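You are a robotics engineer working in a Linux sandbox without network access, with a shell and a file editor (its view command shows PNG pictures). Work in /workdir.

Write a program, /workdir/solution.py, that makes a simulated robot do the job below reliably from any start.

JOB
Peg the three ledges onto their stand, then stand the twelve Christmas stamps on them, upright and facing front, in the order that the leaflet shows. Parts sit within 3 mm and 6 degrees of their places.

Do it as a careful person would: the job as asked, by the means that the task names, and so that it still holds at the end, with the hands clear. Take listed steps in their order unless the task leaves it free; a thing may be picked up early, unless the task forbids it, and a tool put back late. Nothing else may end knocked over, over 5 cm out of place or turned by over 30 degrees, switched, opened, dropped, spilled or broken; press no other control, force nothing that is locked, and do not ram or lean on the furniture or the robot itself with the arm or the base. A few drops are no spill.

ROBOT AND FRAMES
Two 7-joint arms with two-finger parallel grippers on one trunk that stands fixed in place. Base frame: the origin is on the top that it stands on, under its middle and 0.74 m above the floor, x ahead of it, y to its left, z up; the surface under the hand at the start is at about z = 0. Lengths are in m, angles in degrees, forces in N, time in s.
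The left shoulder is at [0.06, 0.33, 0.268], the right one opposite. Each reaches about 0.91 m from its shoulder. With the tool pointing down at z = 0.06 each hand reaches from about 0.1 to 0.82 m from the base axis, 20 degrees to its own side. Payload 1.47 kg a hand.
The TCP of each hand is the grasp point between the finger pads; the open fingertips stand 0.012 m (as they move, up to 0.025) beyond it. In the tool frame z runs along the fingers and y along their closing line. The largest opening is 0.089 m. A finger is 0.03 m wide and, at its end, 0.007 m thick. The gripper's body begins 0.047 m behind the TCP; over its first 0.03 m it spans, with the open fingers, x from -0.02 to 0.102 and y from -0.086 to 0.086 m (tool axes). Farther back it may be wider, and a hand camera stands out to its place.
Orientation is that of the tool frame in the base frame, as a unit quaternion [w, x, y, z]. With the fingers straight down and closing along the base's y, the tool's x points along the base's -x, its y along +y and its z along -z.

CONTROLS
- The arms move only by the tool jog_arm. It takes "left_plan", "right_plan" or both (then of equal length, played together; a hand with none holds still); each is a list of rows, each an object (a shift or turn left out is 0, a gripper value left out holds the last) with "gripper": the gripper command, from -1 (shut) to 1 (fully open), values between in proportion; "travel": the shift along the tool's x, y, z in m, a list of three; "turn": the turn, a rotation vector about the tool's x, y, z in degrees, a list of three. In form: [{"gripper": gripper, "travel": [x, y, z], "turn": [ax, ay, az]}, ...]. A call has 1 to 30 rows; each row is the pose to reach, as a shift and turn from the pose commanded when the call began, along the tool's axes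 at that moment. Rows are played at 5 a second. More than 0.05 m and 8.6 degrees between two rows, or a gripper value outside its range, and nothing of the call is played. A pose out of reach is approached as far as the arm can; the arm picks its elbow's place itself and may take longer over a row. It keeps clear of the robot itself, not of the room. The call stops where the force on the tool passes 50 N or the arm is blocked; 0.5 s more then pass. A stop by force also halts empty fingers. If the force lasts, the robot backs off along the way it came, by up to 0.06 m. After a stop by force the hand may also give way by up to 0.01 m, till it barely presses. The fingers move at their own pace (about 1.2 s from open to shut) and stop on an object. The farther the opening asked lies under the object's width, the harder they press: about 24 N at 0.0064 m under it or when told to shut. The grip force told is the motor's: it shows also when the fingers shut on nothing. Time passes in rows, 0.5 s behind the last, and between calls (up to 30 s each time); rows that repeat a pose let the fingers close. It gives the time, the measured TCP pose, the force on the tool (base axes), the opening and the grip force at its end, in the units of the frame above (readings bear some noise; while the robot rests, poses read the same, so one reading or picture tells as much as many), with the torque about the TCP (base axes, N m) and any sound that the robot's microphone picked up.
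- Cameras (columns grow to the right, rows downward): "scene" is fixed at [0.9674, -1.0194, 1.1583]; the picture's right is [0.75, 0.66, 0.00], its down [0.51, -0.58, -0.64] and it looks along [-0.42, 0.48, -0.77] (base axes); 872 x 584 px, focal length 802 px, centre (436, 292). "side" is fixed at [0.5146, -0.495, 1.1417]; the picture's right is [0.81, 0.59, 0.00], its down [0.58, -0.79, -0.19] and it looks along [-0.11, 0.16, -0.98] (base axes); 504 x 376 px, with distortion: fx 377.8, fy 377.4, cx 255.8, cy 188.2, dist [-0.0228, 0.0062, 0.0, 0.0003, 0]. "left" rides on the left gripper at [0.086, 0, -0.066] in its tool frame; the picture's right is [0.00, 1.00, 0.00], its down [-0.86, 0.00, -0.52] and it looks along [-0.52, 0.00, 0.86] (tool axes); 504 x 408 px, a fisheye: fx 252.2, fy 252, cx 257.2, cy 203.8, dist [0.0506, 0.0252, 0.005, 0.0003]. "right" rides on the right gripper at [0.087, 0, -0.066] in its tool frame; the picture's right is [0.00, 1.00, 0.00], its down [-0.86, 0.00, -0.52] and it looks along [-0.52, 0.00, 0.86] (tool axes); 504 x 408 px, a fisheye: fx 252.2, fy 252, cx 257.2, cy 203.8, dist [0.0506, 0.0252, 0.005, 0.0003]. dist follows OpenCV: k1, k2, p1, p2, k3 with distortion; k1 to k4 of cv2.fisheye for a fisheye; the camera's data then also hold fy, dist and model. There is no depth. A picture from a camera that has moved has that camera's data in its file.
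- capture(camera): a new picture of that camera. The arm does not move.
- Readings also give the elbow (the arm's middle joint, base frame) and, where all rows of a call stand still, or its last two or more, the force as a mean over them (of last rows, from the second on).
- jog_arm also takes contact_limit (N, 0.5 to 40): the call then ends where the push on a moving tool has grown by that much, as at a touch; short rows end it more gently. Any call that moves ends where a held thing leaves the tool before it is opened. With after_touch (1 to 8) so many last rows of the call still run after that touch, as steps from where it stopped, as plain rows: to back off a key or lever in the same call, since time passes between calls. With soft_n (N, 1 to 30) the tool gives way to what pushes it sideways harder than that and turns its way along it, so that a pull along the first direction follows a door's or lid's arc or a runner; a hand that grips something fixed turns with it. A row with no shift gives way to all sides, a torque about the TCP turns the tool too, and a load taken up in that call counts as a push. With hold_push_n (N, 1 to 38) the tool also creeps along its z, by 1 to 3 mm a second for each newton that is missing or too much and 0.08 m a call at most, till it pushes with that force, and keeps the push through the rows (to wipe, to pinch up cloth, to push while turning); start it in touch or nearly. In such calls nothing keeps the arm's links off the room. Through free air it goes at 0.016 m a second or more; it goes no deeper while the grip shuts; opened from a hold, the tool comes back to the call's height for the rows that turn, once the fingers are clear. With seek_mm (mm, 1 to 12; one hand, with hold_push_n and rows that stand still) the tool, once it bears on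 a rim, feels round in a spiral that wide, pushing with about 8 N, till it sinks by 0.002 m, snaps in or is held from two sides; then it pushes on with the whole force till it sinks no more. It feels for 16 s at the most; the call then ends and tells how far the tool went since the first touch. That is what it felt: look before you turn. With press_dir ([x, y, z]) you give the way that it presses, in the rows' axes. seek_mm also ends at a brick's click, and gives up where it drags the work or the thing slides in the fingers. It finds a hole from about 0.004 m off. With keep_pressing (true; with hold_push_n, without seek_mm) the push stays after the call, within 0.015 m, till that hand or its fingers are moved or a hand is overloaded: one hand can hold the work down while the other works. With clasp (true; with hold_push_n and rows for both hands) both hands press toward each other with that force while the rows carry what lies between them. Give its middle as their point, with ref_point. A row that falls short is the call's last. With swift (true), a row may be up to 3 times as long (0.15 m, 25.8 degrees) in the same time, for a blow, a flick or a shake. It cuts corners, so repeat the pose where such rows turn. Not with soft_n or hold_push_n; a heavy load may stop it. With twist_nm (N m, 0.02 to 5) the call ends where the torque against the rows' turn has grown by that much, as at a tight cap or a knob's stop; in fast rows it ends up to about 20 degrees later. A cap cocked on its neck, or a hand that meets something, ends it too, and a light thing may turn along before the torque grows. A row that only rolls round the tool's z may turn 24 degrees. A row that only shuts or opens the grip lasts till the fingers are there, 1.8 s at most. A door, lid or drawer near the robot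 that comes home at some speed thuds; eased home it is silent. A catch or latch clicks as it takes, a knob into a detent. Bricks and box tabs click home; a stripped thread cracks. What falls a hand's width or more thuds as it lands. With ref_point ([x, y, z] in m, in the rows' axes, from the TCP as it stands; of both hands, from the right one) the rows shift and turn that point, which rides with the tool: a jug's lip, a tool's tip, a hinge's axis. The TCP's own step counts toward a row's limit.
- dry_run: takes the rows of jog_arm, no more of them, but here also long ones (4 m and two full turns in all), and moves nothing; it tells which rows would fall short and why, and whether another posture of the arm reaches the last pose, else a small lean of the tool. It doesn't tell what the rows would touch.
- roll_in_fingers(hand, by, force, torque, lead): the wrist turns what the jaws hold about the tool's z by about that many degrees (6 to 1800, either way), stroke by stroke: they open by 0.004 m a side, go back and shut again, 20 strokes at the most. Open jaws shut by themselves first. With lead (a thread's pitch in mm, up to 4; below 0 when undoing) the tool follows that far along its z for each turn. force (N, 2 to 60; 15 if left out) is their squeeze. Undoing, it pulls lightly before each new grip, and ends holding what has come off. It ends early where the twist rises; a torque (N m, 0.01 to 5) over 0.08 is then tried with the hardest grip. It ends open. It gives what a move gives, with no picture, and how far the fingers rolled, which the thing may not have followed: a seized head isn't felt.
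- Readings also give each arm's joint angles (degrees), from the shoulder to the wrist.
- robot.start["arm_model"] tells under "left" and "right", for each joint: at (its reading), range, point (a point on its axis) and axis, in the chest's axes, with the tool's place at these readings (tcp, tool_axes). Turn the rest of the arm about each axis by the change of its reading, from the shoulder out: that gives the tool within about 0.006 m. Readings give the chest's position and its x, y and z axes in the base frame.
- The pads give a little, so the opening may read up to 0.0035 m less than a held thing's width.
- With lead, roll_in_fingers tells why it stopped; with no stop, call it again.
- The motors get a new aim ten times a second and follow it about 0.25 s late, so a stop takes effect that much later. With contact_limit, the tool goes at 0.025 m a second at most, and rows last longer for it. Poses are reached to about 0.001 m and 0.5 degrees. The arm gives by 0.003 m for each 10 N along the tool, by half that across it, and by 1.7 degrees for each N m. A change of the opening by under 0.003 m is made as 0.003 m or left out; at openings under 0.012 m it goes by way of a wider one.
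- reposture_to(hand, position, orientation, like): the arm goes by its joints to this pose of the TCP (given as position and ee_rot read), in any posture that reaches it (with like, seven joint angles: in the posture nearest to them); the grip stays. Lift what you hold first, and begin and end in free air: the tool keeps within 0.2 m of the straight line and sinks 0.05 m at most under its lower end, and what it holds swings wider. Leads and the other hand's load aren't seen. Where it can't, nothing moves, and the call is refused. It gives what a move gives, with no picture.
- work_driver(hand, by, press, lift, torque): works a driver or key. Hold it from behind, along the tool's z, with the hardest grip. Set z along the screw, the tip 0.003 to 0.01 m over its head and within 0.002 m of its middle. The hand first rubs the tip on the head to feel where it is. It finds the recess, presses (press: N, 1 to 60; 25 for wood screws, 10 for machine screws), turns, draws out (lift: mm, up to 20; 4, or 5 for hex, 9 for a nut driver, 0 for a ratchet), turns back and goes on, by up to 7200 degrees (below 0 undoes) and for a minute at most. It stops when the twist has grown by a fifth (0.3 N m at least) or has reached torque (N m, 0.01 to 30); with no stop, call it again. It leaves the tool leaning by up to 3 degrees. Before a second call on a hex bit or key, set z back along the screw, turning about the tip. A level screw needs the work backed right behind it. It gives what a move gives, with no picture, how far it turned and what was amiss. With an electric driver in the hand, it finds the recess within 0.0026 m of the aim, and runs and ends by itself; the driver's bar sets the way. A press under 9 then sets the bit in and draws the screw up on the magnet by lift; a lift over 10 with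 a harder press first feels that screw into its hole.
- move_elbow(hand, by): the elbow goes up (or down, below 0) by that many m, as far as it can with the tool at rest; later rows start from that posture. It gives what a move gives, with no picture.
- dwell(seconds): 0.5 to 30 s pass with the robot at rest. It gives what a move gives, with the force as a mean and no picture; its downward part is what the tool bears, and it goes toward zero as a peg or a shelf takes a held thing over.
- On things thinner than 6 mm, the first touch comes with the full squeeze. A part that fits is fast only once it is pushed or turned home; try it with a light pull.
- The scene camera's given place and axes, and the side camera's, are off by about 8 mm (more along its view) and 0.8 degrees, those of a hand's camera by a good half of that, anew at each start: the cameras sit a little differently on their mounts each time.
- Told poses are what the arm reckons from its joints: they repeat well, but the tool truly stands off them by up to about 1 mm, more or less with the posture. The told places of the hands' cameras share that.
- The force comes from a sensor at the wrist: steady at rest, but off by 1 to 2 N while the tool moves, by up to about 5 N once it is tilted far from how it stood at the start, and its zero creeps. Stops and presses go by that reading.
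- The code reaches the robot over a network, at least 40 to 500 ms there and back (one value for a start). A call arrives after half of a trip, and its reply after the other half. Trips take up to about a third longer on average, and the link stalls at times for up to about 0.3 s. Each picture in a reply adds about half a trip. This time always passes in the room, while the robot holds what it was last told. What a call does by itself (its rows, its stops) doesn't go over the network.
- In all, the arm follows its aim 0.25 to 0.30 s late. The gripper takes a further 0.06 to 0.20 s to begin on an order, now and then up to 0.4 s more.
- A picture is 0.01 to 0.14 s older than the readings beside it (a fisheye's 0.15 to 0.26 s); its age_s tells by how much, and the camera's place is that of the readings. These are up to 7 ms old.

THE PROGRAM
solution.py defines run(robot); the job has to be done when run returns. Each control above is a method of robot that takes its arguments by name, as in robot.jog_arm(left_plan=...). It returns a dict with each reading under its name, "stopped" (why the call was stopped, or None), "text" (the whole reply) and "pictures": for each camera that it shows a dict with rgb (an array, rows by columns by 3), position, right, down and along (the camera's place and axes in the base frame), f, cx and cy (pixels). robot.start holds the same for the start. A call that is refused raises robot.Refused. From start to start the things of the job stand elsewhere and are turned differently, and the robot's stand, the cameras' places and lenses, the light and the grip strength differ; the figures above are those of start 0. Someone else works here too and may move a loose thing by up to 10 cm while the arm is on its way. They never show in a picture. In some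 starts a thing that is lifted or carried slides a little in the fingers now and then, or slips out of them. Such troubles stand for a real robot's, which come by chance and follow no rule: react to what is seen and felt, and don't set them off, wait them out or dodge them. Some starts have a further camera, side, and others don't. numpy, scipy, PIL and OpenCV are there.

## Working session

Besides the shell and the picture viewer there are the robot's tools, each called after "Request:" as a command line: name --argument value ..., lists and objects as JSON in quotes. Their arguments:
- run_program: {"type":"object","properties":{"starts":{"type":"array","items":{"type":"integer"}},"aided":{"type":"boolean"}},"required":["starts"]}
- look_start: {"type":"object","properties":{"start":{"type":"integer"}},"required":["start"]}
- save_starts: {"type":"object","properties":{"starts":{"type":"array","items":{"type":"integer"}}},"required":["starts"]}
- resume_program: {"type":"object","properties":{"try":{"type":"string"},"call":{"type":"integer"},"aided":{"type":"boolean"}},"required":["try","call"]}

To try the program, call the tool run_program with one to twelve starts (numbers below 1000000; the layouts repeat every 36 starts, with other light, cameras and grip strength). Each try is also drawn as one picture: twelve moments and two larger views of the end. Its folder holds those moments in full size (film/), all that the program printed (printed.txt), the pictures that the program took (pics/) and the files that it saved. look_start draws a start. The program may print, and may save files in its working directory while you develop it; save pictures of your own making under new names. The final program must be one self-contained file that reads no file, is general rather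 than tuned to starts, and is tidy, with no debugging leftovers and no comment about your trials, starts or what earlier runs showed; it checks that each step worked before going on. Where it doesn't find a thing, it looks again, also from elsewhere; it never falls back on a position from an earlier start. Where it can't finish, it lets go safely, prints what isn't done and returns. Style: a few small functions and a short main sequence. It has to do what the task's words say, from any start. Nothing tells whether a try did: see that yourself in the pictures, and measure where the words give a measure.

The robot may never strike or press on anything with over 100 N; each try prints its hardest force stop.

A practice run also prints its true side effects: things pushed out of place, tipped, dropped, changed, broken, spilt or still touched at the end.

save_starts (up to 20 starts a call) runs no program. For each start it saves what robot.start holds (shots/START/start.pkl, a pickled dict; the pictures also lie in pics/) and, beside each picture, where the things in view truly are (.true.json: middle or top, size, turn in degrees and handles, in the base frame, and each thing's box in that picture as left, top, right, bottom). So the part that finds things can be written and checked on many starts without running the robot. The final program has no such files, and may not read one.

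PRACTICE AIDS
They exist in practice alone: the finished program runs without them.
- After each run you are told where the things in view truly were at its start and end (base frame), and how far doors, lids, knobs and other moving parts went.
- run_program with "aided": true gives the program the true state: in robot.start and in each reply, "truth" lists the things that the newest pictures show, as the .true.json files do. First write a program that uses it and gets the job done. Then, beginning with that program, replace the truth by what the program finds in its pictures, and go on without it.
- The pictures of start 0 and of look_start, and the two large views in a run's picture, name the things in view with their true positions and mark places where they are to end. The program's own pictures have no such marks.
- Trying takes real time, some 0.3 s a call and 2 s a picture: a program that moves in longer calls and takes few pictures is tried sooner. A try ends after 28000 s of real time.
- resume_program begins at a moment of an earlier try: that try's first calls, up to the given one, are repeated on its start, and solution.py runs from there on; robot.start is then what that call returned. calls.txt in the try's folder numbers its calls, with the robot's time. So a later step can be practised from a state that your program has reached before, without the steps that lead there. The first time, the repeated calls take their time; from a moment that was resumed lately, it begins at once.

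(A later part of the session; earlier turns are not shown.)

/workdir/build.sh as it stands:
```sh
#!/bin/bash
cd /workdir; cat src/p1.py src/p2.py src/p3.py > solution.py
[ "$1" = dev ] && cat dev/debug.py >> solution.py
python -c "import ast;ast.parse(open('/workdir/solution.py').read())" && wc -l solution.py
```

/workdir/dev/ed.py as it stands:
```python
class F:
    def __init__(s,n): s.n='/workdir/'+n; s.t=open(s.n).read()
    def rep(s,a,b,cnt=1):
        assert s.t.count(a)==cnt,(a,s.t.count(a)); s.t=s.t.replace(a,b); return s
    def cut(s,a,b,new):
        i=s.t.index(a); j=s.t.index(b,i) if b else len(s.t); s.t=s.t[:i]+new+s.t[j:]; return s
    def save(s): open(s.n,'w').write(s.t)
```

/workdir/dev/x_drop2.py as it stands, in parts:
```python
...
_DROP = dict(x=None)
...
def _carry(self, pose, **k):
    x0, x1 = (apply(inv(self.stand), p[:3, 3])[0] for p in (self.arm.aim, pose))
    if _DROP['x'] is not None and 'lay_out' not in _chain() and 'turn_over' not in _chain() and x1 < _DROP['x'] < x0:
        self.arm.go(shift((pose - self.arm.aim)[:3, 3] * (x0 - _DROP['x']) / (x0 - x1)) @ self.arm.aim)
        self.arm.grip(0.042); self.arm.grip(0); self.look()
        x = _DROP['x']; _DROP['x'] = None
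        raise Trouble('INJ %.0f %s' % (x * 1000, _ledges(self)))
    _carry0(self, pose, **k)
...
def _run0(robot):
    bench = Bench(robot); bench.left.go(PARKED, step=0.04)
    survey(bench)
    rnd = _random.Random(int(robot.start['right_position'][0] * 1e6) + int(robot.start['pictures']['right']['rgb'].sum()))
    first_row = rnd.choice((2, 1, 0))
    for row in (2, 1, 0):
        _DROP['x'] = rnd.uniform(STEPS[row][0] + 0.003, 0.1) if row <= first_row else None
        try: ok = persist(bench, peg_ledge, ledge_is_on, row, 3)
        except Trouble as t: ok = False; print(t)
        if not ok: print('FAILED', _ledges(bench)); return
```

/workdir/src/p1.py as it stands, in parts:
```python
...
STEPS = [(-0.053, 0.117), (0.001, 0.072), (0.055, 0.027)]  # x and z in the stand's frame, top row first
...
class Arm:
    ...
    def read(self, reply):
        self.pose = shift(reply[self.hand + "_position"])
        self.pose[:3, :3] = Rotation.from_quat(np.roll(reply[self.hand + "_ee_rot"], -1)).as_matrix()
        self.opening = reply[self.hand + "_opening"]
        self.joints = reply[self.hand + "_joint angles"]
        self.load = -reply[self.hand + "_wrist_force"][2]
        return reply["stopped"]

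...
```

```bash
cd /workdir && python - <<'E'
exec(open('/workdir/dev/ed.py').read())
F('src/p1.py').rep('''self.joints = reply[self.hand + "_joint angles"]''','''self.joints = np.array(reply[self.hand + "_joint angles"])''').save()
f=F('dev/x_drop2.py')
f.rep("x = _DROP['x']; _DROP['x'] = None","x = _DROP['x']; _DROP['x'] = _DROP['next'].pop() if _DROP['next'] else None")
f.rep("_DROP['x'] = rnd.uniform(STEPS[row][0] + 0.003, 0.1) if row <= first_row else None","_DROP['next'] = [rnd.uniform(STEPS[row][0] + 0.003, 0.1) for _ in range(3 - row)]; _DROP['x'] = _DROP['next'].pop()")
f.rep("ledge_is_on, row, 3)","ledge_is_on, row, 7 - row)")
f.save()
E
grep turn_over runs/025_start13/dbg.txt | cut -c1-30,60-150 | head -30; ./build.sh dev; cat dev/x_drop2.py >> solution.py
```

```text
  (100 t=197 jog_ peg_ledge/chgo) [ 446.  -285.1   62.6] F[0.4, 0.0, -0.6] o=0.0422 q[ 10   2  -3 146   0  32  95]  
  (101 t=200 jog_ peg_ledge/chtake/feel/go) [ 446.5 -285.6   37.3] F[0.1, 0.2, -0.4] o=0.0422 q[ 10   7  -3 146   1  27  
  (102 t=202 jog_ peg_ledge/chtake/grip/go) [ 446.8 -285.6   37.5] F[-0.9, -0.4, 0.8] o=0.0360 q[ 10   7  -3 146   1  27 
  (103 t=202 jog_ peg_ledge/chlift/carry/go) [ 446.3 -285.5   46.5] F[0.2, 0.2, -1.3] o=0.0360 q[ 10   5  -3 146   1  29 
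  (104 t=204 jog_ peg_ledge/chcarry/go) [ 470.2 -282.4  207.7] F[0.0, 0.0, -1.1] o=0.0360 q[  9 -10  -3 131   0  59  96] 
  (105 t=211 jog_ peg_ledge/chgo) [ 470.3 -282.5  207.2] F[0.1, -0.1, -1.3] o=0.0360 q[  9 -10  -3 131   0  59  96]  
  (106 t=217 jog_ peg_ledge/chfeel/go) [ 470.3 -282.5  207.2] F[0.1, 0.1, -1.2] o=0.0360 q[  9 -10  -3 131   0  59  96]  
  (107 t=218 jog_ peg_ledge/chfeel/go) [ 470.3 -282.5  207.2] F[0.1, 0.1, -1.2] o=0.0360 q[  9 -10  -3 131   0  59  96]  
  (108 t=219 jog_ peg_ledge/chfeel/go) [ 470.3 -282.5  207.2] F[0.2, 0.0, -1.3] o=0.0360 q[  9 -10  -3 131   0  59  96]  
  (109 t=221 jog_ peg_ledge/chgrip/go) [ 470.8 -282.2  209.1] F[0.0, 0.4, 2.5] o=0.0360 q[  9  -9  -3 130   0  59  95]  
  (110 t=223 jog_ peg_ledge/chlet_go/grip/go) [ 470.7 -282.   207.1] F[0.2, -0.1, -0.4] o=0.0459 q[  9  -9  -3 130  -1  5
  (111 t=225 jog_ peg_ledge/chlet_go/go) [ 470.7 -282.1  247.3] F[0.2, 0.2, -0.3] o=0.0459 q[  9 -11  -2 126  -1  66  96]
  (112 t=228 jog_ peg_ledge/chgo) [ 470.7 -282.1  247.3] F[0.1, 0.0, -0.2] o=0.0459 q[  9 -11  -2 126  -1  66  96]  
  (113 t=231 jog_ peg_ledge/chgo) [ 470.7 -282.1  247.3] F[0.2, 0.1, -0.2] o=0.0459 q[  9 -11  -2 126  -1  66  96]  
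  (114 t=235 jog_ peg_ledge/chtake/feel/go) [ 470.9 -282.4  207. ] F[0.1, 0.1, 0.0] o=0.0459 q[  9  -9  -2 130  -1  59  9
  (115 t=237 jog_ peg_ledge/chtake/grip/go) [ 469.9 -282.4  207.2] F[-1.7, -0.8, 0.2] o=0.0360 q[  9  -9  -2 130   0  59 
  (116 t=239 jog_ peg_ledge/chgrip/go) [ 470.2 -282.2  206.8] F[0.1, 0.0, -0.4] o=0.0360 q[  9  -9  -2 130   0  59  96]  
  (117 t=241 jog_ peg_ledge/chgo) [ 470.2 -282.   206.8] F[0.0, 0.0, -0.4] o=0.0360 q[  9  -9  -2 130   0  59  96]  
1138 solution.py
```

Request:
run_program --starts '[13,2,5,8,11]' --aided true

```text
start 13: the program ran to its end; ended at 807 s after 453 calls; force stops 0; side effects: none; picture: runs/026_start13/film.png
truly, at the start (base frame, m): ledge stand middle [0.331, -0.287, 0.07], turned 90.0 degrees; stamp ledge middle [0.592, -0.291, 0.015], turned 90.0 degrees; stamp ledge middle [0.526, -0.287, 0.015], turned 90.0 degrees; stamp ledge middle [0.46, -0.283, 0.015], turned 90.0 degrees; sled stamp middle [0.368, -0.549, 0.023], turned 85.0 degrees; robin stamp middle [0.54, 0.061, 0.023], turned 91.0 degrees; drum stamp middle [0.455, -0.549, 0.023], turned 91.0 degrees; bow stamp middle [0.542, -0.635, 0.023], turned 96.0 degrees; cocoa stamp middle [0.455, -0.635, 0.023], turned 91.0 degrees; wool hat stamp middle [0.366, 0.061, 0.023], turned 92.0 degrees; pudding stamp middle [0.542, -0.549, 0.023], turned 96.0 degrees; skate stamp middle [0.54, -0.025, 0.023], turned 95.0 degrees; snowman stamp middle [0.453, 0.061, 0.023], turned 84.0 degrees; candy cane stamp middle [0.453, -0.025, 0.023], turned 96.0 degrees; cottage stamp middle [0.368, -0.635, 0.023], turned 92.0 degrees; lantern stamp middle [0.366, -0.025, 0.023], turned 90.0 degrees
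truly, at the end (base frame, m): ledge stand middle [0.331, -0.287, 0.07], turned 90.0 degrees; stamp ledge middle [0.301, -0.288, 0.125], turned 90.0 degrees; stamp ledge middle [0.332, -0.287, 0.08], turned 90.0 degrees; stamp ledge middle [0.386, -0.288, 0.035], turned 90.0 degrees; sled stamp middle [0.368, -0.549, 0.023], turned 85.0 degrees; robin stamp middle [0.54, 0.061, 0.023], turned 91.0 degrees; drum stamp middle [0.455, -0.549, 0.023], turned 91.0 degrees; bow stamp middle [0.542, -0.635, 0.023], turned 96.0 degrees; cocoa stamp middle [0.455, -0.635, 0.023], turned 91.0 degrees; wool hat stamp middle [0.366, 0.061, 0.023], turned 92.0 degrees; pudding stamp middle [0.542, -0.549, 0.023], turned 96.0 degrees; skate stamp middle [0.54, -0.025, 0.023], turned 95.0 degrees; snowman stamp middle [0.453, 0.061, 0.023], turned 84.0 degrees; candy cane stamp middle [0.453, -0.025, 0.023], turned 96.0 degrees; cottage stamp middle [0.368, -0.635, 0.023], turned 92.0 degrees; lantern stamp middle [0.366, -0.025, 0.023], turned 90.0 degrees
[pic 17] peg_ledge 2: INJ 95 [(97, -1, 23, 90, 34)]
[pic 31] peg_ledge 1: INJ 49 [(48, -1, 50, 90, 0)]
[pic 39] peg_ledge 1: INJ 84 [(121, -1, 15, 90, 180)]
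[pic 42] peg_ledge 1: the fingers did not get the right hold
[pic 56] peg_ledge 0: INJ 54 [(54, 0, 50, 91, 0)]
[pic 65] peg_ledge 0: INJ -31 [(-31, -1, 125, 90, 0)]
[pic 71] peg_ledge 0: no ledge was found
[pic 77] peg_ledge 0: no ledge was found
[pic 83] peg_ledge 0: no ledge was found
[pic 89] peg_ledge 0: no ledge was found
[pic 95] peg_ledge 0: no ledge was found
[pic 97] FAILED [(-31, -1, 125, 90, 0)]
[pic 97] END cpu 71.71556617899999

start 2: the program ran to its end; ended at 835 s after 449 calls; force stops 0; side effects: none; picture: runs/026_start2/film.png
truly, at the start (base frame, m): ledge stand middle [0.327, -0.265, 0.07], turned 90.0 degrees; stamp ledge middle [0.588, -0.269, 0.015], turned 90.0 degrees; stamp ledge middle [0.522, -0.265, 0.015], turned 90.0 degrees; stamp ledge middle [0.456, -0.261, 0.015], turned 90.0 degrees; sled stamp middle [0.363, -0.527, 0.023], turned 84.0 degrees; robin stamp middle [0.537, 0.083, 0.023], turned 91.0 degrees; drum stamp middle [0.45, -0.527, 0.023], turned 91.0 degrees; bow stamp middle [0.537, -0.613, 0.023], turned 96.0 degrees; cocoa stamp middle [0.45, -0.613, 0.023], turned 91.0 degrees; wool hat stamp middle [0.363, 0.083, 0.023], turned 92.0 degrees; pudding stamp middle [0.537, -0.527, 0.023], turned 96.0 degrees; skate stamp middle [0.537, -0.003, 0.023], turned 95.0 degrees; snowman stamp middle [0.45, 0.083, 0.023], turned 84.0 degrees; candy cane stamp middle [0.45, -0.003, 0.023], turned 96.0 degrees; cottage stamp middle [0.363, -0.613, 0.023], turned 91.0 degrees; lantern stamp middle [0.363, -0.003, 0.023], turned 90.0 degrees
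truly, at the end (base frame, m): ledge stand middle [0.327, -0.265, 0.07], turned 90.0 degrees; stamp ledge middle [0.275, -0.265, 0.125], turned 90.0 degrees; stamp ledge middle [0.328, -0.265, 0.08], turned 90.0 degrees; stamp ledge middle [0.382, -0.265, 0.035], turned 90.0 degrees; sled stamp middle [0.363, -0.527, 0.023], turned 84.0 degrees; robin stamp middle [0.537, 0.083, 0.023], turned 91.0 degrees; drum stamp middle [0.45, -0.527, 0.023], turned 91.0 degrees; bow stamp middle [0.537, -0.613, 0.023], turned 96.0 degrees; cocoa stamp middle [0.45, -0.613, 0.023], turned 91.0 degrees; wool hat stamp middle [0.363, 0.083, 0.023], turned 92.0 degrees; pudding stamp middle [0.537, -0.527, 0.023], turned 96.0 degrees; skate stamp middle [0.537, -0.003, 0.023], turned 95.0 degrees; snowman stamp middle [0.45, 0.083, 0.023], turned 84.0 degrees; candy cane stamp middle [0.45, -0.003, 0.023], turned 96.0 degrees; cottage stamp middle [0.363, -0.613, 0.023], turned 91.0 degrees; lantern stamp middle [0.363, -0.003, 0.023], turned 90.0 degrees
[pic 17] peg_ledge 2: INJ 66 [(94, -1, 24, 90, 40)]
[pic 30] peg_ledge 1: INJ 96 [(97, 0, 15, 90, 0)]
[pic 37] peg_ledge 1: INJ 59 [(58, 0, 50, 90, 0)]
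[pic 51] peg_ledge 0: INJ 17 [(15, -1, 95, 90, 0)]
[pic 57] peg_ledge 0: stopped in row 3 (right hand): the held thing left the tool; the commanded pose is now the measured one
[pic 65] peg_ledge 0: INJ 86 [(124, 1, 15, 92, 180)]
[pic 74] peg_ledge 0: INJ -17 [(64, 1, 50, 91, 0)]
[pic 84] END cpu 70.487661571

start 5: the program ran to its end; ended at 720 s after 376 calls; force stops 0; side effects: none; picture: runs/026_start5/film.png
truly, at the start (base frame, m): ledge stand middle [0.277, -0.315, 0.07], turned 90.0 degrees; stamp ledge middle [0.538, -0.319, 0.015], turned 90.0 degrees; stamp ledge middle [0.472, -0.315, 0.015], turned 90.0 degrees; stamp ledge middle [0.406, -0.311, 0.015], turned 90.0 degrees; sled stamp middle [0.313, -0.577, 0.023], turned 84.0 degrees; robin stamp middle [0.487, 0.033, 0.023], turned 91.0 degrees; drum stamp middle [0.4, -0.577, 0.023], turned 91.0 degrees; bow stamp middle [0.487, -0.663, 0.023], turned 96.0 degrees; cocoa stamp middle [0.4, -0.663, 0.023], turned 91.0 degrees; wool hat stamp middle [0.313, 0.033, 0.023], turned 92.0 degrees; pudding stamp middle [0.487, -0.577, 0.023], turned 96.0 degrees; skate stamp middle [0.487, -0.053, 0.023], turned 95.0 degrees; snowman stamp middle [0.4, 0.033, 0.023], turned 84.0 degrees; candy cane stamp middle [0.4, -0.053, 0.023], turned 96.0 degrees; cottage stamp middle [0.313, -0.663, 0.023], turned 91.0 degrees; lantern stamp middle [0.313, -0.053, 0.023], turned 90.0 degrees
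truly, at the end (base frame, m): ledge stand middle [0.277, -0.315, 0.07], turned 90.0 degrees; stamp ledge middle [0.272, -0.314, 0.103], turned 88.0 degrees; stamp ledge middle [0.278, -0.314, 0.08], turned 90.0 degrees; stamp ledge middle [0.332, -0.315, 0.035], turned 90.0 degrees; sled stamp middle [0.313, -0.577, 0.023], turned 84.0 degrees; robin stamp middle [0.487, 0.033, 0.023], turned 91.0 degrees; drum stamp middle [0.4, -0.577, 0.023], turned 91.0 degrees; bow stamp middle [0.487, -0.663, 0.023], turned 96.0 degrees; cocoa stamp middle [0.4, -0.663, 0.023], turned 91.0 degrees; wool hat stamp middle [0.313, 0.033, 0.023], turned 92.0 degrees; pudding stamp middle [0.487, -0.577, 0.023], turned 96.0 degrees; skate stamp middle [0.487, -0.053, 0.023], turned 95.0 degrees; snowman stamp middle [0.4, 0.033, 0.023], turned 84.0 degrees; candy cane stamp middle [0.4, -0.053, 0.023], turned 96.0 degrees; cottage stamp middle [0.313, -0.663, 0.023], turned 91.0 degrees; lantern stamp middle [0.313, -0.053, 0.023], turned 90.0 degrees
[pic 15] peg_ledge 2: the ledge has moved
[pic 23] peg_ledge 2: INJ 85 [(102, 1, 25, 89, 90)]
[pic 26] peg_ledge 2: stopped in row 3 (right hand): the held thing left the tool; the commanded pose is now the measured one
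[pic 40] peg_ledge 1: INJ 25 [(61, 2, 48, 91, 179)]
[pic 50] peg_ledge 1: INJ 47 [(258, -4, 15, 90, 0), (48, 1, 50, 90, 0), (52, 0, 35, 90, 0)]
[pic 65] peg_ledge 0: INJ -42 [(-6, 1, 103, 88, 49)]
[pic 71] peg_ledge 0: the fingers did not get the right hold
[pic 71] the hand has no clear way
[pic 71] FAILED [(-7, 1, 103, 88, 49)]
[pic 71] END cpu 73.94913991600001

start 8: the program ran to its end; ended at 1154 s after 488 calls; force stops 0; side effects: none; picture: runs/026_start8/film.png
truly, at the start (base frame, m): ledge stand middle [0.277, -0.315, 0.07], turned 90.0 degrees; stamp ledge middle [0.538, -0.319, 0.015], turned 90.0 degrees; stamp ledge middle [0.472, -0.315, 0.015], turned 90.0 degrees; stamp ledge middle [0.406, -0.311, 0.015], turned 90.0 degrees; sled stamp middle [0.313, -0.577, 0.023], turned 84.0 degrees; robin stamp middle [0.487, 0.033, 0.023], turned 91.0 degrees; drum stamp middle [0.4, -0.577, 0.023], turned 91.0 degrees; bow stamp middle [0.487, -0.663, 0.023], turned 96.0 degrees; cocoa stamp middle [0.4, -0.663, 0.023], turned 91.0 degrees; wool hat stamp middle [0.313, 0.033, 0.023], turned 92.0 degrees; pudding stamp middle [0.487, -0.577, 0.023], turned 96.0 degrees; skate stamp middle [0.487, -0.053, 0.023], turned 95.0 degrees; snowman stamp middle [0.4, 0.033, 0.023], turned 84.0 degrees; candy cane stamp middle [0.4, -0.053, 0.023], turned 96.0 degrees; cottage stamp middle [0.313, -0.663, 0.023], turned 91.0 degrees; lantern stamp middle [0.313, -0.053, 0.023], turned 90.0 degrees
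truly, at the end (base frame, m): ledge stand middle [0.277, -0.315, 0.07], turned 90.0 degrees; stamp ledge middle [0.274, -0.314, 0.095], turned 90.0 degrees; stamp ledge middle [0.278, -0.315, 0.08], turned 90.0 degrees; stamp ledge middle [0.332, -0.314, 0.035], turned 90.0 degrees; sled stamp middle [0.313, -0.577, 0.023], turned 84.0 degrees; robin stamp middle [0.487, 0.033, 0.023], turned 91.0 degrees; drum stamp middle [0.4, -0.577, 0.023], turned 91.0 degrees; bow stamp middle [0.487, -0.663, 0.023], turned 96.0 degrees; cocoa stamp middle [0.4, -0.663, 0.023], turned 91.0 degrees; wool hat stamp middle [0.313, 0.033, 0.023], turned 92.0 degrees; pudding stamp middle [0.487, -0.577, 0.023], turned 96.0 degrees; skate stamp middle [0.487, -0.053, 0.023], turned 95.0 degrees; snowman stamp middle [0.4, 0.033, 0.023], turned 84.0 degrees; candy cane stamp middle [0.4, -0.053, 0.023], turned 96.0 degrees; cottage stamp middle [0.313, -0.663, 0.023], turned 91.0 degrees; lantern stamp middle [0.313, -0.053, 0.023], turned 90.0 degrees
[pic 17] peg_ledge 2: INJ 72 [(98, 0, 15, 90, 0)]
[pic 30] peg_ledge 1: INJ 66 [(65, 2, 50, 90, 0)]
[pic 39] peg_ledge 1: INJ 30 [(63, 2, 47, 90, 180)]
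[pic 54] peg_ledge 0: INJ 41 [(114, 0, 15, 90, 0)]
[pic 61] peg_ledge 0: INJ 69 [(116, 2, 15, 90, 180)]
[pic 70] peg_ledge 0: INJ -4 [(-4, 1, 95, 90, 0)]
[pic 76] peg_ledge 0: no ledge was found
[pic 82] peg_ledge 0: no ledge was found
[pic 88] peg_ledge 0: no ledge was found
[pic 94] peg_ledge 0: no ledge was found
[pic 96] FAILED [(-3, 1, 95, 90, 0)]
[pic 96] END cpu 76.763045005

start 11: the program ran to its end; ended at 976 s after 473 calls; force stops 0; side effects: none; picture: runs/026_start11/film.png
truly, at the start (base frame, m): ledge stand middle [0.327, -0.265, 0.07], turned 90.0 degrees; stamp ledge middle [0.588, -0.269, 0.015], turned 90.0 degrees; stamp ledge middle [0.522, -0.265, 0.015], turned 90.0 degrees; stamp ledge middle [0.456, -0.261, 0.015], turned 90.0 degrees; sled stamp middle [0.363, -0.527, 0.023], turned 84.0 degrees; robin stamp middle [0.537, 0.083, 0.023], turned 91.0 degrees; drum stamp middle [0.45, -0.527, 0.023], turned 91.0 degrees; bow stamp middle [0.537, -0.613, 0.023], turned 96.0 degrees; cocoa stamp middle [0.45, -0.613, 0.023], turned 91.0 degrees; wool hat stamp middle [0.363, 0.083, 0.023], turned 92.0 degrees; pudding stamp middle [0.537, -0.527, 0.023], turned 96.0 degrees; skate stamp middle [0.537, -0.003, 0.023], turned 95.0 degrees; snowman stamp middle [0.45, 0.083, 0.023], turned 84.0 degrees; candy cane stamp middle [0.45, -0.003, 0.023], turned 96.0 degrees; cottage stamp middle [0.363, -0.613, 0.023], turned 91.0 degrees; lantern stamp middle [0.363, -0.003, 0.023], turned 90.0 degrees
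truly, at the end (base frame, m): ledge stand middle [0.327, -0.265, 0.07], turned 90.0 degrees; stamp ledge middle [0.274, -0.264, 0.125], turned 90.0 degrees; stamp ledge middle [0.329, -0.264, 0.08], turned 90.0 degrees; stamp ledge middle [0.383, -0.265, 0.035], turned 90.0 degrees; sled stamp middle [0.363, -0.527, 0.023], turned 84.0 degrees; robin stamp middle [0.537, 0.083, 0.023], turned 91.0 degrees; drum stamp middle [0.45, -0.527, 0.023], turned 91.0 degrees; bow stamp middle [0.537, -0.613, 0.023], turned 96.0 degrees; cocoa stamp middle [0.45, -0.613, 0.023], turned 91.0 degrees; wool hat stamp middle [0.363, 0.083, 0.023], turned 92.0 degrees; pudding stamp middle [0.537, -0.527, 0.023], turned 96.0 degrees; skate stamp middle [0.537, -0.003, 0.023], turned 95.0 degrees; snowman stamp middle [0.45, 0.083, 0.023], turned 84.0 degrees; candy cane stamp middle [0.45, -0.003, 0.023], turned 96.0 degrees; cottage stamp middle [0.363, -0.613, 0.023], turned 91.0 degrees; lantern stamp middle [0.363, -0.003, 0.023], turned 90.0 degrees
[pic 17] peg_ledge 2: INJ 93 [(101, 0, 23, 89, 34)]
[pic 28] peg_ledge 1: the ledge has moved
[pic 36] peg_ledge 1: INJ 28 [(64, 0, 47, 90, 180)]
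[pic 46] peg_ledge 1: INJ 16 [(46, 1, 58, 92, 44)]
[pic 60] peg_ledge 0: INJ 30 [(113, 0, 15, 90, 0)]
[pic 68] peg_ledge 0: INJ -18 [(97, 2, 25, 89, 90)]
[pic 75] peg_ledge 0: INJ 9 [(11, 1, 95, 90, 0)]
[pic 87] END cpu 78.34025313000001
```

```bash
cd /workdir && ls && cat build.sh && wc -l src/*.py && cat src/p1.py
```

```text
build.sh
dev
pics
runs
shots
solution.py
src
src_016
start0
tmp
#!/bin/bash
cd /workdir; cat src/p1.py src/p2.py src/p3.py > solution.py
[ "$1" = dev ] && cat dev/debug.py >> solution.py
python -c "import ast;ast.parse(open('/workdir/solution.py').read())" && wc -l solution.py
  199 src/p1.py
  325 src/p2.py
  529 src/p3.py
 1053 total
"""Pegs three ledges onto their stand and stands twelve stamps on them in the leaflet's order.

The right arm does the work, guided by the camera on its hand. Lengths are in m, angles in degrees.
"""
import contextlib
import itertools

import cv2
import numpy as np
from scipy.optimize import least_squares
from scipy.spatial.transform import Rotation

X, Y, Z = np.eye(3)
inv = np.linalg.inv

FULL_OPENING = 0.0888
MAT, TRAY_FLOOR = 0.007, 0.011
STEPS = [(-0.053, 0.117), (0.001, 0.072), (0.055, 0.027)]  # x and z in the stand's frame, top row first
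PEG_Y, PEG_TIP = 0.15, 0.0135
LEDGE = np.array([0.036, 0.328, 0.015])
LEDGE_FLOOR = 0.012
TRAY_WALLS = [wall for side in (-1, 1)
              for wall in (((side * 0.1445, 0), (0.003, 0.202)), ((0, side * 0.0995), (0.292, 0.003)))]
THICKNESS, SPACING = 0.024, 0.071  # of a stamp, and from stamp to stamp on a ledge
BAR_LENGTH, BAR_PITCH, DRAWN_SCALE = 0.302, 0.085, 1.3  # the ledges and stamps as the leaflet draws them


class Trouble(Exception):
    """A step did not work out."""


# ---------------------------------------------------------------- poses (4 x 4) and boxes

def shift(*offset):
    pose = np.eye(4)
    pose[:3, 3] = np.ravel(offset)
    return pose


def turn(axis, degrees=1.0):
    pose = np.eye(4)
    pose[:3, :3] = cv2.Rodrigues(np.radians(degrees) * np.asarray(axis, float))[0]
    return pose


def nudge(change):
    """The pose for three shifts in mm and three turns in degrees."""
    return shift(np.asarray(change[:3]) / 1000) @ turn(change[3:])


def tool(x, y, z, heading=0, tilt=0):
    """A hand pose with the camera toward `heading` and the fingers leaning that way by `tilt`."""
    return shift(x, y, z) @ turn(Z, heading) @ turn(Y, -tilt) @ turn(X, 180)


def apply(pose, points):
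    return np.asarray(points) @ pose[:3, :3].T + pose[:3, 3]


def turn_of(pose):
    return Rotation.from_matrix(pose[:3, :3]).as_rotvec(degrees=True)


def heading_of(pose):
    return np.degrees(np.arctan2(-pose[0, 1], pose[1, 1]))


def near(a, b, length, degrees=180):
    way = inv(a) @ b
    return np.linalg.norm(way[:3, 3]) < length and np.linalg.norm(turn_of(way)) <= degrees


def raised(pose, height):
    return shift(0, 0, height) @ pose


def box_points(low, high, count):
    return np.array(list(itertools.product(*np.linspace(low, high, count).T)))


def clearance(points, boxes):
    """The least distance from points to boxes, given as (pose, size); below zero inside one."""
    beyond = np.array([abs(apply(inv(pose), points)) - np.divide(size, 2) for pose, size in boxes])
    return (np.linalg.norm(beyond.clip(0), axis=-1) + beyond.max(-1).clip(None, 0)).min()


# ---------------------------------------------------------------- the arm

def finger_reach(opening):
    """How far the fingertips stand beyond the TCP."""
    return np.sqrt(0.055 ** 2 - (opening / 2 - 0.009) ** 2) - 0.03


def pinch(width, *place):
    """The hand pose that puts the fingertips, shut to `width`, at a place given as for `tool`."""
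    return tool(*place) @ shift(0, 0, -finger_reach(width))


def hand_points(opening, width):
    """Points (tool frame) of the fingers as they shut to `width`, the gripper's body, the camera and the wrist."""
    tip, side = finger_reach(width), opening / 2
    half = np.vstack([box_points((-0.015, width / 2, tip - 0.03), (0.015, side + 0.007, tip), 7),
                      box_points((-0.008, side, tip - 0.04), (0.008, side + 0.0145, tip - 0.01), 5),
                      box_points((-0.015, side, tip - 0.055), (0.015, side + 0.017, tip - 0.04), 3),
                      box_points((-0.015, side, -0.047), (0.015, side + 0.027, tip - 0.055), 3),
                      box_points((-0.02, 0, -0.077), (0.02, side + 0.042, -0.047), 3),
                      box_points((0.02, 0, -0.1), (0.102, 0.03, -0.047), 3),
                      box_points((-0.065, 0, -0.25), (0.045, 0.045, -0.1), 4)])
    return np.vstack([half, half * [1, -1, 1]])


class Arm:
    LOW = np.array([-130, -50, -45, 20, -150, 15, -168.])
    HIGH = np.array([130, 100, 45, 171, 150, 160, 168.])

    def __init__(self, robot, hand):
        self.robot, self.hand = robot, hand
        self.model = robot.start["arm_model"][hand]
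        self.chest = shift(robot.start["chest position"])
        self.chest[:3, :3] = np.transpose(robot.start["chest axes"])
        self.read(robot.start)
        self.aim = self.pose

    def read(self, reply):
        self.pose = shift(reply[self.hand + "_position"])
        self.pose[:3, :3] = Rotation.from_quat(np.roll(reply[self.hand + "_ee_rot"], -1)).as_matrix()
        self.opening = reply[self.hand + "_opening"]
        self.joints = np.array(reply[self.hand + "_joint angles"])
        self.load = -reply[self.hand + "_wrist_force"][2]
        return reply["stopped"]

    def forward(self, joints):
        pose = self.chest
        for angle, at, point, axis in zip(joints, *(self.model[key] for key in ("at", "point", "axis"))):
            pose = pose @ shift(point) @ turn(axis, angle - at) @ shift(np.negative(point))
        end = shift(self.model["tcp"])
        end[:3, :3] = np.transpose(self.model["tool_axes"])
        return pose @ end

    def posture(self, pose):
        """Joint angles for a pose, elbow up and well within the limits, or None."""
        def miss(joints):
            error = inv(pose) @ self.forward(joints)
            return np.r_[error[:3, 3] * 1000, turn_of(error) * 5, joints[2] * 0.005]

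        reach = apply(pose, [0, 0, -0.25]) - apply(self.chest, self.model["point"][0])
        swivel = np.degrees(np.arctan2(reach[1], reach[0]))
        twist = swivel - heading_of(pose @ turn(X, 180))
        for bend in (0, -np.copysign(90, twist)):
            seed = np.clip([swivel, 10, 0, 130, bend, 60, twist - bend], self.LOW + 1, self.HIGH - 1)
            fit = least_squares(miss, seed, bounds=(self.LOW, self.HIGH), max_nfev=60)
            if np.linalg.norm(fit.fun[:6]) < 1:
                return fit.x
        return None

    def reaches(self, *poses):
        return all(self.posture(pose) is not None for pose in poses)

    def swing(self, pose, joints):
        """Goes by the joints to a pose in free air."""
        quaternion = np.roll(Rotation.from_matrix(pose[:3, :3]).as_quat(), 1)
        stopped = self.read(self.robot.reposture_to(hand=self.hand, position=pose[:3, 3].tolist(),
                                                    orientation=quaternion.tolist(), like=joints.tolist()))
        self.aim = self.pose if stopped else pose
        if stopped:
            raise Trouble(stopped)

    def go(self, pose, opening=None, step=0.025, rest=0, **options):
        """Goes straight to a pose, or with contact_limit as far as a touch."""
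        share = 0
        while share < 1:
            way = inv(self.aim) @ pose
            travel, swivel = way[:3, 3], turn_of(way)
            count = int(max(np.linalg.norm(travel) / step, np.linalg.norm(swivel) / 8)) + 1
            shares = np.arange(1, min(count, 30 - rest) + 1) / count
            share = shares[-1]
            grip = {} if opening is None else {"gripper": min(2 * float(opening) / FULL_OPENING - 1, 1)}
            rows = [{"travel": (travel * part).tolist(), "turn": (swivel * part).tolist(), **grip}
                    for part in [*shares, *[share] * rest]]
            stopped = self.read(self.robot.jog_arm(**{self.hand + "_plan": rows}, **options))
            if stopped and "row's line" in stopped:
                self.aim = self.aim @ shift(travel * ((inv(self.aim) @ self.pose)[:3, 3] @ travel) / (travel @ travel))
                return
            if stopped:
                self.aim = self.pose
                raise Trouble(stopped)
            self.aim = self.aim @ shift(travel * share) @ turn(swivel * share)

    def feel(self, pose, limit, slack):
        """Goes gently toward a pose, past brief touches; tells whether it got within `slack` of it."""
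        for _ in range(6):
            before = self.pose
            self.go(pose, step=0.0025, contact_limit=limit)
            if near(self.pose, pose, slack) or near(self.pose, before, 0.0005):
                break
        return near(self.pose, pose, slack)

    def grip(self, opening):
        self.go(self.aim, opening, rest=3)
```

```bash
cd /workdir && cat src/p2.py
```

```text
# ---------------------------------------------------------------- pictures

class View:
    """A picture of the fisheye on the hand; `mount` corrects the told pose of the camera."""

    def __init__(self, picture, mount):
        self.rgb = picture["rgb"].astype(np.float32)
        self.focus = np.array([picture["f"], picture["fy"]])
        self.centre = np.array([picture["cx"], picture["cy"]])
        self.lens = np.r_[picture["dist"][::-1], 1]
        self.told = shift(picture["position"])
        self.told[:3, :3] = Rotation.from_matrix(np.transpose([picture[k] for k in ("right", "down", "along")])).as_matrix()
        self.pose = self.told @ mount

    def pixels(self, points):
        local = apply(inv(self.pose), points)
        off = np.hypot(local[..., :1], local[..., 1:2]) + 1e-9
        angle = np.arctan2(off, local[..., 2:])
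        return local[..., :2] / off * angle * np.polyval(self.lens, angle ** 2) * self.focus + self.centre

    def rays(self, pixels):
        flat = (pixels - self.centre) / self.focus
        angle = off = np.linalg.norm(flat, axis=-1, keepdims=True) + 1e-9
        for _ in range(15):
            angle = off / np.polyval(self.lens, angle ** 2)
        return np.concatenate([flat / off * np.sin(angle), np.cos(angle)], -1)

    def on_level(self, pixels, z):
        """The points at that height which these pixels show."""
        eye, ways = self.pose[:3, 3], self.rays(pixels) @ self.pose[:3, :3].T
        return eye + ways * (z - eye[2]) / ways[..., 2:]

    def faces(self, pose):
        """Whether the xy plane of a pose is turned well toward the camera."""
        eye = apply(inv(pose), self.pose[:3, 3])
        return eye[2] > 0.4 * np.linalg.norm(eye)

    def colours(self, points):
        """The colours at a grid of points, and where the open fingers leave them in sight."""
        u, v = np.moveaxis(self.pixels(points).astype(np.float32), -1, 0)
        side = abs(u - self.centre[0])
        seen = (side < 242) & (v > 3) & (v < 390) & ((v < 250) | (side < 75))
        return cv2.remap(self.rgb, u, v, cv2.INTER_LINEAR, borderMode=cv2.BORDER_REPLICATE), seen


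def grid(pose, size, cell):
    """Points on the xy plane of a pose: rows run along its x, columns along its y."""
    x, y = (np.arange(-half, half + 1) * cell for half in np.round(np.divide(size, 2 * cell)))
    return apply(pose, np.stack(np.broadcast_arrays(x[:, None], y, 0.0), -1))


def blurred(values, sigma):
    return cv2.GaussianBlur(values, (0, 0), sigma)


def warmth(colours):
    """High on wood, in any light."""
    return (colours[..., 0] - colours[..., 2]) / (colours[..., 0] + colours[..., 2] + 10)


def pallor(colours):
    """Low on the mat and on wood, high where a clear tray veils the mat."""
    return colours.min(-1) / (colours.max(-1) + 10)


def greenness(colours):
    return (colours[..., 1] - colours[..., 0]) / (colours[..., 1] + colours[..., 0] + 10)


def darkness(colours):
    return -np.log(colours.max(-1) + 8)


def patches(mask, least):
    """The outlines, as (row, column) points, of what is at least that many cells wide in a mask."""
    mask = cv2.morphologyEx(mask.astype(np.uint8), cv2.MORPH_OPEN, np.ones((least, least)))
    return [outline[:, 0, ::-1] for outline in cv2.findContours(mask, cv2.RETR_EXTERNAL, cv2.CHAIN_APPROX_NONE)[0]]


def search(chart_at, pose, reach, cell, turns):
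    """The pose that scores best among the shifts and turns of `pose` in its xy plane, and its score."""
    found = []
    for angle in turns:
        frame = pose @ turn(Z, angle)
        chart = chart_at(frame, 2 * reach, cell)
        best = np.unravel_index(chart.argmax(), chart.shape) - (np.array(chart.shape) - 1) / 2
        found.append((frame @ shift(*best * cell, 0), chart.max()))
    return max(found, key=lambda result: result[1])


def marks_in(views, feature, marks, enough):
    """Charts for `search`: the share of the marks, given as (middle, size), at which `feature` stands out."""
    def relief(view, frame, span, cell, size):
        half = np.round(np.divide(size, 2 * cell)).astype(int)
        rim = half + round(0.01 / cell)
        colours, seen = view.colours(grid(frame, span + 2 * cell * rim, cell))
        values = (feature(colours) - blurred(feature(colours), 0.005 / cell)) * seen
        return cv2.blur(values, 2 * half[::-1] + 1)[rim[0]:-rim[0], rim[1]:-rim[1]]

    return lambda frame, span, cell: np.mean(
        [np.tanh(sum(relief(view, frame @ shift(middle), span, cell, size) for view in views) / enough)
         for middle, size in marks], 0)


def find_mount(views, faces):
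    """The correction of the camera's pose with which all views put the stamps' prints at the same places."""
    plane = grid(faces, (0.4, 0.9), 0.001)
    sift, features, pairs = cv2.SIFT_create(contrastThreshold=0.02), [], []
    for view in views:
        colours, seen = view.colours(plane)
        keys, looks = sift.detectAndCompute(colours.mean(2).astype(np.uint8), seen.astype(np.uint8))
        points = apply(faces, [(key.pt[1] / 1000 - 0.2, key.pt[0] / 1000 - 0.45, 0) for key in keys])
        features.append((view.told, points, view.rays(view.pixels(points)), looks))
    for (told_a, at_a, rays_a, looks_a), (told_b, at_b, rays_b, looks_b) in itertools.combinations(features, 2):
        for best, second in cv2.BFMatcher().knnMatch(looks_a, looks_b, k=2):
            a, b = best.queryIdx, best.trainIdx
            if best.distance < 0.7 * second.distance and np.linalg.norm(at_a[a] - at_b[b]) < 0.02:
                pairs.append(((told_a, told_b), (rays_a[a], rays_b[b])))
    if len(pairs) < 60:
        raise Trouble("the pictures share too few features to set the camera by")
    told, rays = map(np.array, zip(*pairs))

    def gaps(change):
        poses = told @ nudge(change)
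        eyes, ways = poses[..., :3, 3], (poses[..., :3, :3] @ rays[..., None])[..., 0]
        hits = eyes + ways * (faces[2, 3] - eyes[..., 2:]) / ways[..., 2:]
        return 1000 * (hits[:, 0] - hits[:, 1]).ravel()

    change = np.zeros(6)
    for scale in (2, 1, 0.3):
        change = least_squares(gaps, change, loss="cauchy", f_scale=scale).x
    return nudge(change)


# ---------------------------------------------------------------- finding things

FLAT, HELD, LOOSE = (0, 1, 5), (0, 1, 2, 4), range(6)  # how a stamp can move: lying, in the fingers, astray
ALL_ROUND = range(0, 360, 15)
SPOT = (0.006, 0.006)
HOLES = [((0, y, LEDGE_FLOOR), SPOT) for y in (-PEG_Y, PEG_Y)]


def pegs(pegged):
    """The marks of the pegs in the rows that are known to be bare (False) or to bear a ledge (True)."""
    return [((STEPS[row][0], y, STEPS[row][1] + (PEG_TIP if state else 0.0075)), SPOT)
            for row, state in pegged.items() for y in (-PEG_Y, PEG_Y)]


def find_stand(views, guess, pegged):
    """The stand's pose from its wooden pegs, or None. Close to the guess, some of them may be hidden."""
    chart_at = marks_in(views, warmth, pegs(pegged), 0.05 * len(views))
    for reach, swivel, least in ((0.006, 1, 0.6), (0.15, 15, 0.6), (0.006, 1, 0.38)):
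        pose, _ = search(chart_at, guess, reach, 0.0015, range(-swivel, swivel + 1))
        pose, score = search(chart_at, pose, 0.003, 0.0003, np.arange(-1, 1.1, 0.1))
        if score > least:
            return pose
    return None


def find_tray(views, guess):
    """The pose of a clear tray, which is pale up to its rim; or None."""
    inside, outside = (marks_in(views, pallor, [((*np.add(middle, np.sign(middle) * offset), 0.033), np.multiply(size, 0.8))
                                                for middle, size in TRAY_WALLS], 0.05) for offset in (-0.0015, 0.0045))
    pose, score = search(lambda *where: inside(*where) - outside(*where), guess, 0.1, 0.0015, range(-12, 13))
    return pose if score > 0.8 else None


def find_holes(view):
    """The pixels at which a view is darker than all round them."""
    dark, ring = blurred(darkness(view.rgb), 1), abs(np.hypot(*np.mgrid[-6:7, -6:7]) - 6) < 0.6
    return [outline.mean(0)[::-1] for outline in patches(dark > cv2.dilate(dark, ring.astype(np.uint8)) + 0.5, 1)]


def find_ledges(view, middle):
    """The poses (of the underside, y along it) of loose ledges, from their holes, whose gap also tells the height."""
    holes, eye, ledges = [view.on_level(hole, MAT) for hole in find_holes(view)], view.pose[:3, 3], []
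    for right, left in itertools.combinations(sorted(holes, key=lambda hole: hole[1]), 2):
        x, y, z = eye + ((left + right) / 2 - eye) * 2 * PEG_Y / np.linalg.norm(left - right) - Z * LEDGE_FLOOR
        heading = np.degrees(np.arctan2(right[0] - left[0], left[1] - right[1]))
        pose = shift(x, y, z if z > MAT + 0.005 else MAT) @ turn(Z, heading)
        if MAT - 0.005 < z < 0.15 and near(pose, middle, 0.25, 60):
            pose, score = search(marks_in([view], darkness, HOLES, 1), pose, 0.002, 0.0003, np.arange(-0.5, 0.6, 0.1))
            between = blurred(view.colours(grid(raised(pose, LEDGE_FLOOR), (0.02, 0.28), 0.001))[0], 2)
            if score > 0.2 and np.ptp(greenness(between)) < 0.12 and np.ptp(darkness(between), axis=0).mean() < 0.25:
                ledges.append(pose)
    return ledges


def shows_tip(view, peg):
    """Whether the tip of a peg shows in the hole of a dark ledge."""
    red = view.colours(grid(peg, (0.024, 0.024), 0.001))[0][..., 0]
    off = np.hypot(*np.mgrid[-12:13, -12:13])
    return np.percentile(red[(off > 9) & (off < 12)], 90) < 0.65 * np.median(red[off < 3])


def find_leaflet(view):
    """The pose of the middle one of the three bars on the leaflet (x down the sheet), or None."""
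    guess = view.pose @ turn(X, 15) @ shift(0, 0, 0.27) @ turn(Z, -90) @ turn(X, 180)
    points = grid(np.eye(4), (0.45, 0.8), 0.001)
    colours, seen = view.colours(apply(guess, points))
    grey, ends = colours.max(2), []
    for outline in patches(seen & (grey < 0.55 * cv2.morphologyEx(grey, cv2.MORPH_CLOSE, np.ones((25, 25)))), 4):
        sides = cv2.minAreaRect(outline)[1]
        if max(sides) > 150 and min(sides) < 22:
            rows, columns = outline.T
            line = np.polyfit(columns, rows, 1)
            ends.append([(np.polyval(line, column), column, 0) for column in (columns.min() - 0.5, columns.max() + 0.5)])
    if len(ends) != 3:
        return None
    pixels = view.pixels(apply(guess, points[0, 0] + np.reshape(sorted(ends), (6, 3)) / 1000))
    drawn = [(x * BAR_PITCH, y * BAR_LENGTH / 2, 0) for x in (-1, 0, 1) for y in (-1, 1)]
    fit = least_squares(lambda change: (view.pixels(apply(guess @ nudge(change), drawn)) - pixels).ravel(), np.zeros(6))
    return guess @ nudge(fit.x) if abs(fit.fun).max() < 2 else None


def read_leaflet(view, sheet):
    """The stamps that are drawn on the bars, row by row from the top left."""
    stamps = []
    for row in range(3):
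        points = grid(shift((row - 1) * BAR_PITCH - 0.043, 0, 0), (0.078, BAR_LENGTH), 0.0005)
        tan = blurred(warmth(view.colours(apply(sheet, points))[0]), 1)
        corners = [(points[tuple(outline.min(0))], points[tuple(outline.max(0))])
                   for outline in patches(tan > np.percentile(tan, 20) + 0.07, 7)]
        tiles = sorted((c for c in corners if min((c[1] - c[0])[:2]) > 0.03), key=lambda c: c[0][1])
        for column, (low, high) in enumerate(tiles):
            drawn = sheet @ shift((low + high) / 2) @ np.diag([DRAWN_SCALE] * 3 + [1])
            stamps.append(Stamp(row, column, (high - low)[:2] / DRAWN_SCALE, (view, drawn)))
    return stamps


def shades(view, pose, size, cell):
    """What stays of a print under other light: the fine changes of its brightness and its hues."""
    colours = view.colours(grid(pose, size, cell))[0]
    red, green, blue = np.moveaxis(blurred(np.log(colours + 0.3 * colours.mean() + 1), 1), -1, 0)
    values = np.dstack([(red + green + blue) / 3, (red - green) / 2, (green - blue) / 2])
    return values - blurred(values, 3)


class Stamp:
    """Its pose is that of its face: x down the picture, y to the picture's right, z out of it."""

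    def __init__(self, row, column, size, sample):
        self.row, self.column, self.size = row, column, size
        self.sample = sample  # a view, and the pose at which it shows the print
        self.pose, self.stands = None, False

    def __str__(self):
        return f"stamp {self.column + 1} of row {self.row + 1}"

    def box(self):
        return self.pose @ shift(0, 0, -THICKNESS / 2), (*self.size, THICKNESS)

    def place(self, stand):
        x, z = STEPS[self.row]
        foot = stand @ shift(x, (self.column - 1.5) * SPACING, z + LEDGE_FLOOR)
        return foot @ shift(THICKNESS / 2, 0, self.size[0] / 2) @ turn(Y, 90)

    def wood(self):
        """The warmth of the wood around its print."""
        view, pose = self.sample
        return np.median(warmth(view.colours(grid(pose, self.size - 0.005, 0.001))[0][:, [0, -1]]))

    def scan(self, view, guess, reach, turns):
        """The rough pose in the plane of `guess` at which a view is most like its print, and the score."""
        def chart_at(frame, span, cell):
            return cv2.matchTemplate(shades(view, frame, self.size - 0.008 + span, cell), sample, cv2.TM_CCOEFF_NORMED)

        sample = shades(*self.sample, self.size - 0.008, 0.0015)
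        return search(chart_at, guess, reach, 0.0015, turns)

    def align(self, views, pose, free, cell=0.001):
        """Fits the pose to views in the `free` ones of its six freedoms; also gives the likeness (up to 1)."""
        def look(views, pose):
            prints = np.array([shades(view, pose, self.size - 0.008, cell) for view in views])
            prints = (prints - prints.mean((1, 2), keepdims=True)).reshape(len(views), -1)
            return (prints / (np.linalg.norm(prints, axis=1, keepdims=True) + 1e-9)).ravel()

        steps, sample = np.eye(6)[list(free)] * 600 * cell, look(self.sample[:1] * len(views), self.sample[1])
        for _ in range(30):
            slopes = np.transpose([look(views, pose @ nudge(step)) - look(views, pose @ nudge(-step)) for step in steps]) / 2
            change = np.linalg.lstsq(slopes, sample - look(views, pose), rcond=None)[0] @ steps
            pose = pose @ nudge(change.clip(-3, 3))
            if abs(change).max() < 0.03:
                break
        return pose, look(views, pose) @ sample / len(views)

    def seek(self, view, guess, reach, turns, free):
        """The pose of its face in a view, in or near the plane of `guess`; or None."""
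        pose, likeness = self.align([view], self.scan(view, guess, reach, turns)[0], free)
        return pose if likeness > 0.75 else None

    def spot(self, views, point):
        """Its likeliest pose near a point, whichever way it faces, and the likeness."""
        fits = []
        for view in views:
            toward = shift(point)
            toward[:3, :3] = Rotation.align_vectors(view.pose[:3, 3] - point, Z)[0].as_matrix()
            scans = [self.scan(view, toward @ turn(Z, angle) @ turn(Y, lean), 0.03, ALL_ROUND)
                     for lean, step in ((0, 360), (35, 60), (55, 30)) for angle in range(0, 360, step)]
            for pose, _ in sorted(scans, key=lambda scan: scan[1])[-6:]:
                pose = self.align([view], pose, LOOSE)[0]
                fits.append(self.align([other for other in views if other is view or other.faces(pose)], pose, LOOSE))
        return max(fits, key=lambda fit: fit[1])


def find_lumps(view, least, stamps):
    """The outlines, in pixels, of stamp-sized things of at least that warmth, other than these stamps."""
    mask = (blurred(warmth(view.rgb), 1.5) > least).astype(np.uint8)
    for pose, size in (stamp.box() for stamp in stamps if stamp.pose is not None):
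        corners = view.pixels(apply(pose, box_points(-np.divide(size, 1.8), np.divide(size, 1.8), 2)))
        cv2.fillConvexPoly(mask, cv2.convexHull(corners.astype(np.int32)), 0)
    return [outline[:, ::-1] for outline in patches(mask, 9) if 20 < np.ptp(outline, axis=0).max() < 130]


def find_back(view, stamp, level):
    """The pose of a stamp that lies with its red rubber up at about that pose, or None."""
    red = blurred(warmth(view.colours(grid(level, (0.12, 0.12), 0.001))[0]), 1) > stamp.wood() + 0.1
    for outline in patches(red, 3):
        middle, sides, angle = cv2.minAreaRect(outline)
        if min(sides) > 15 and max(sides) > 30 and cv2.contourArea(outline) > 0.8 * np.prod(sides):
            crosswise = (sides[0] > sides[1]) != (stamp.size[0] > stamp.size[1])
            return level @ shift(*np.divide(middle, 1000) - 0.06, -THICKNESS) @ turn(Z, angle + 90 * crosswise) @ turn(X, 180)
    return None
```

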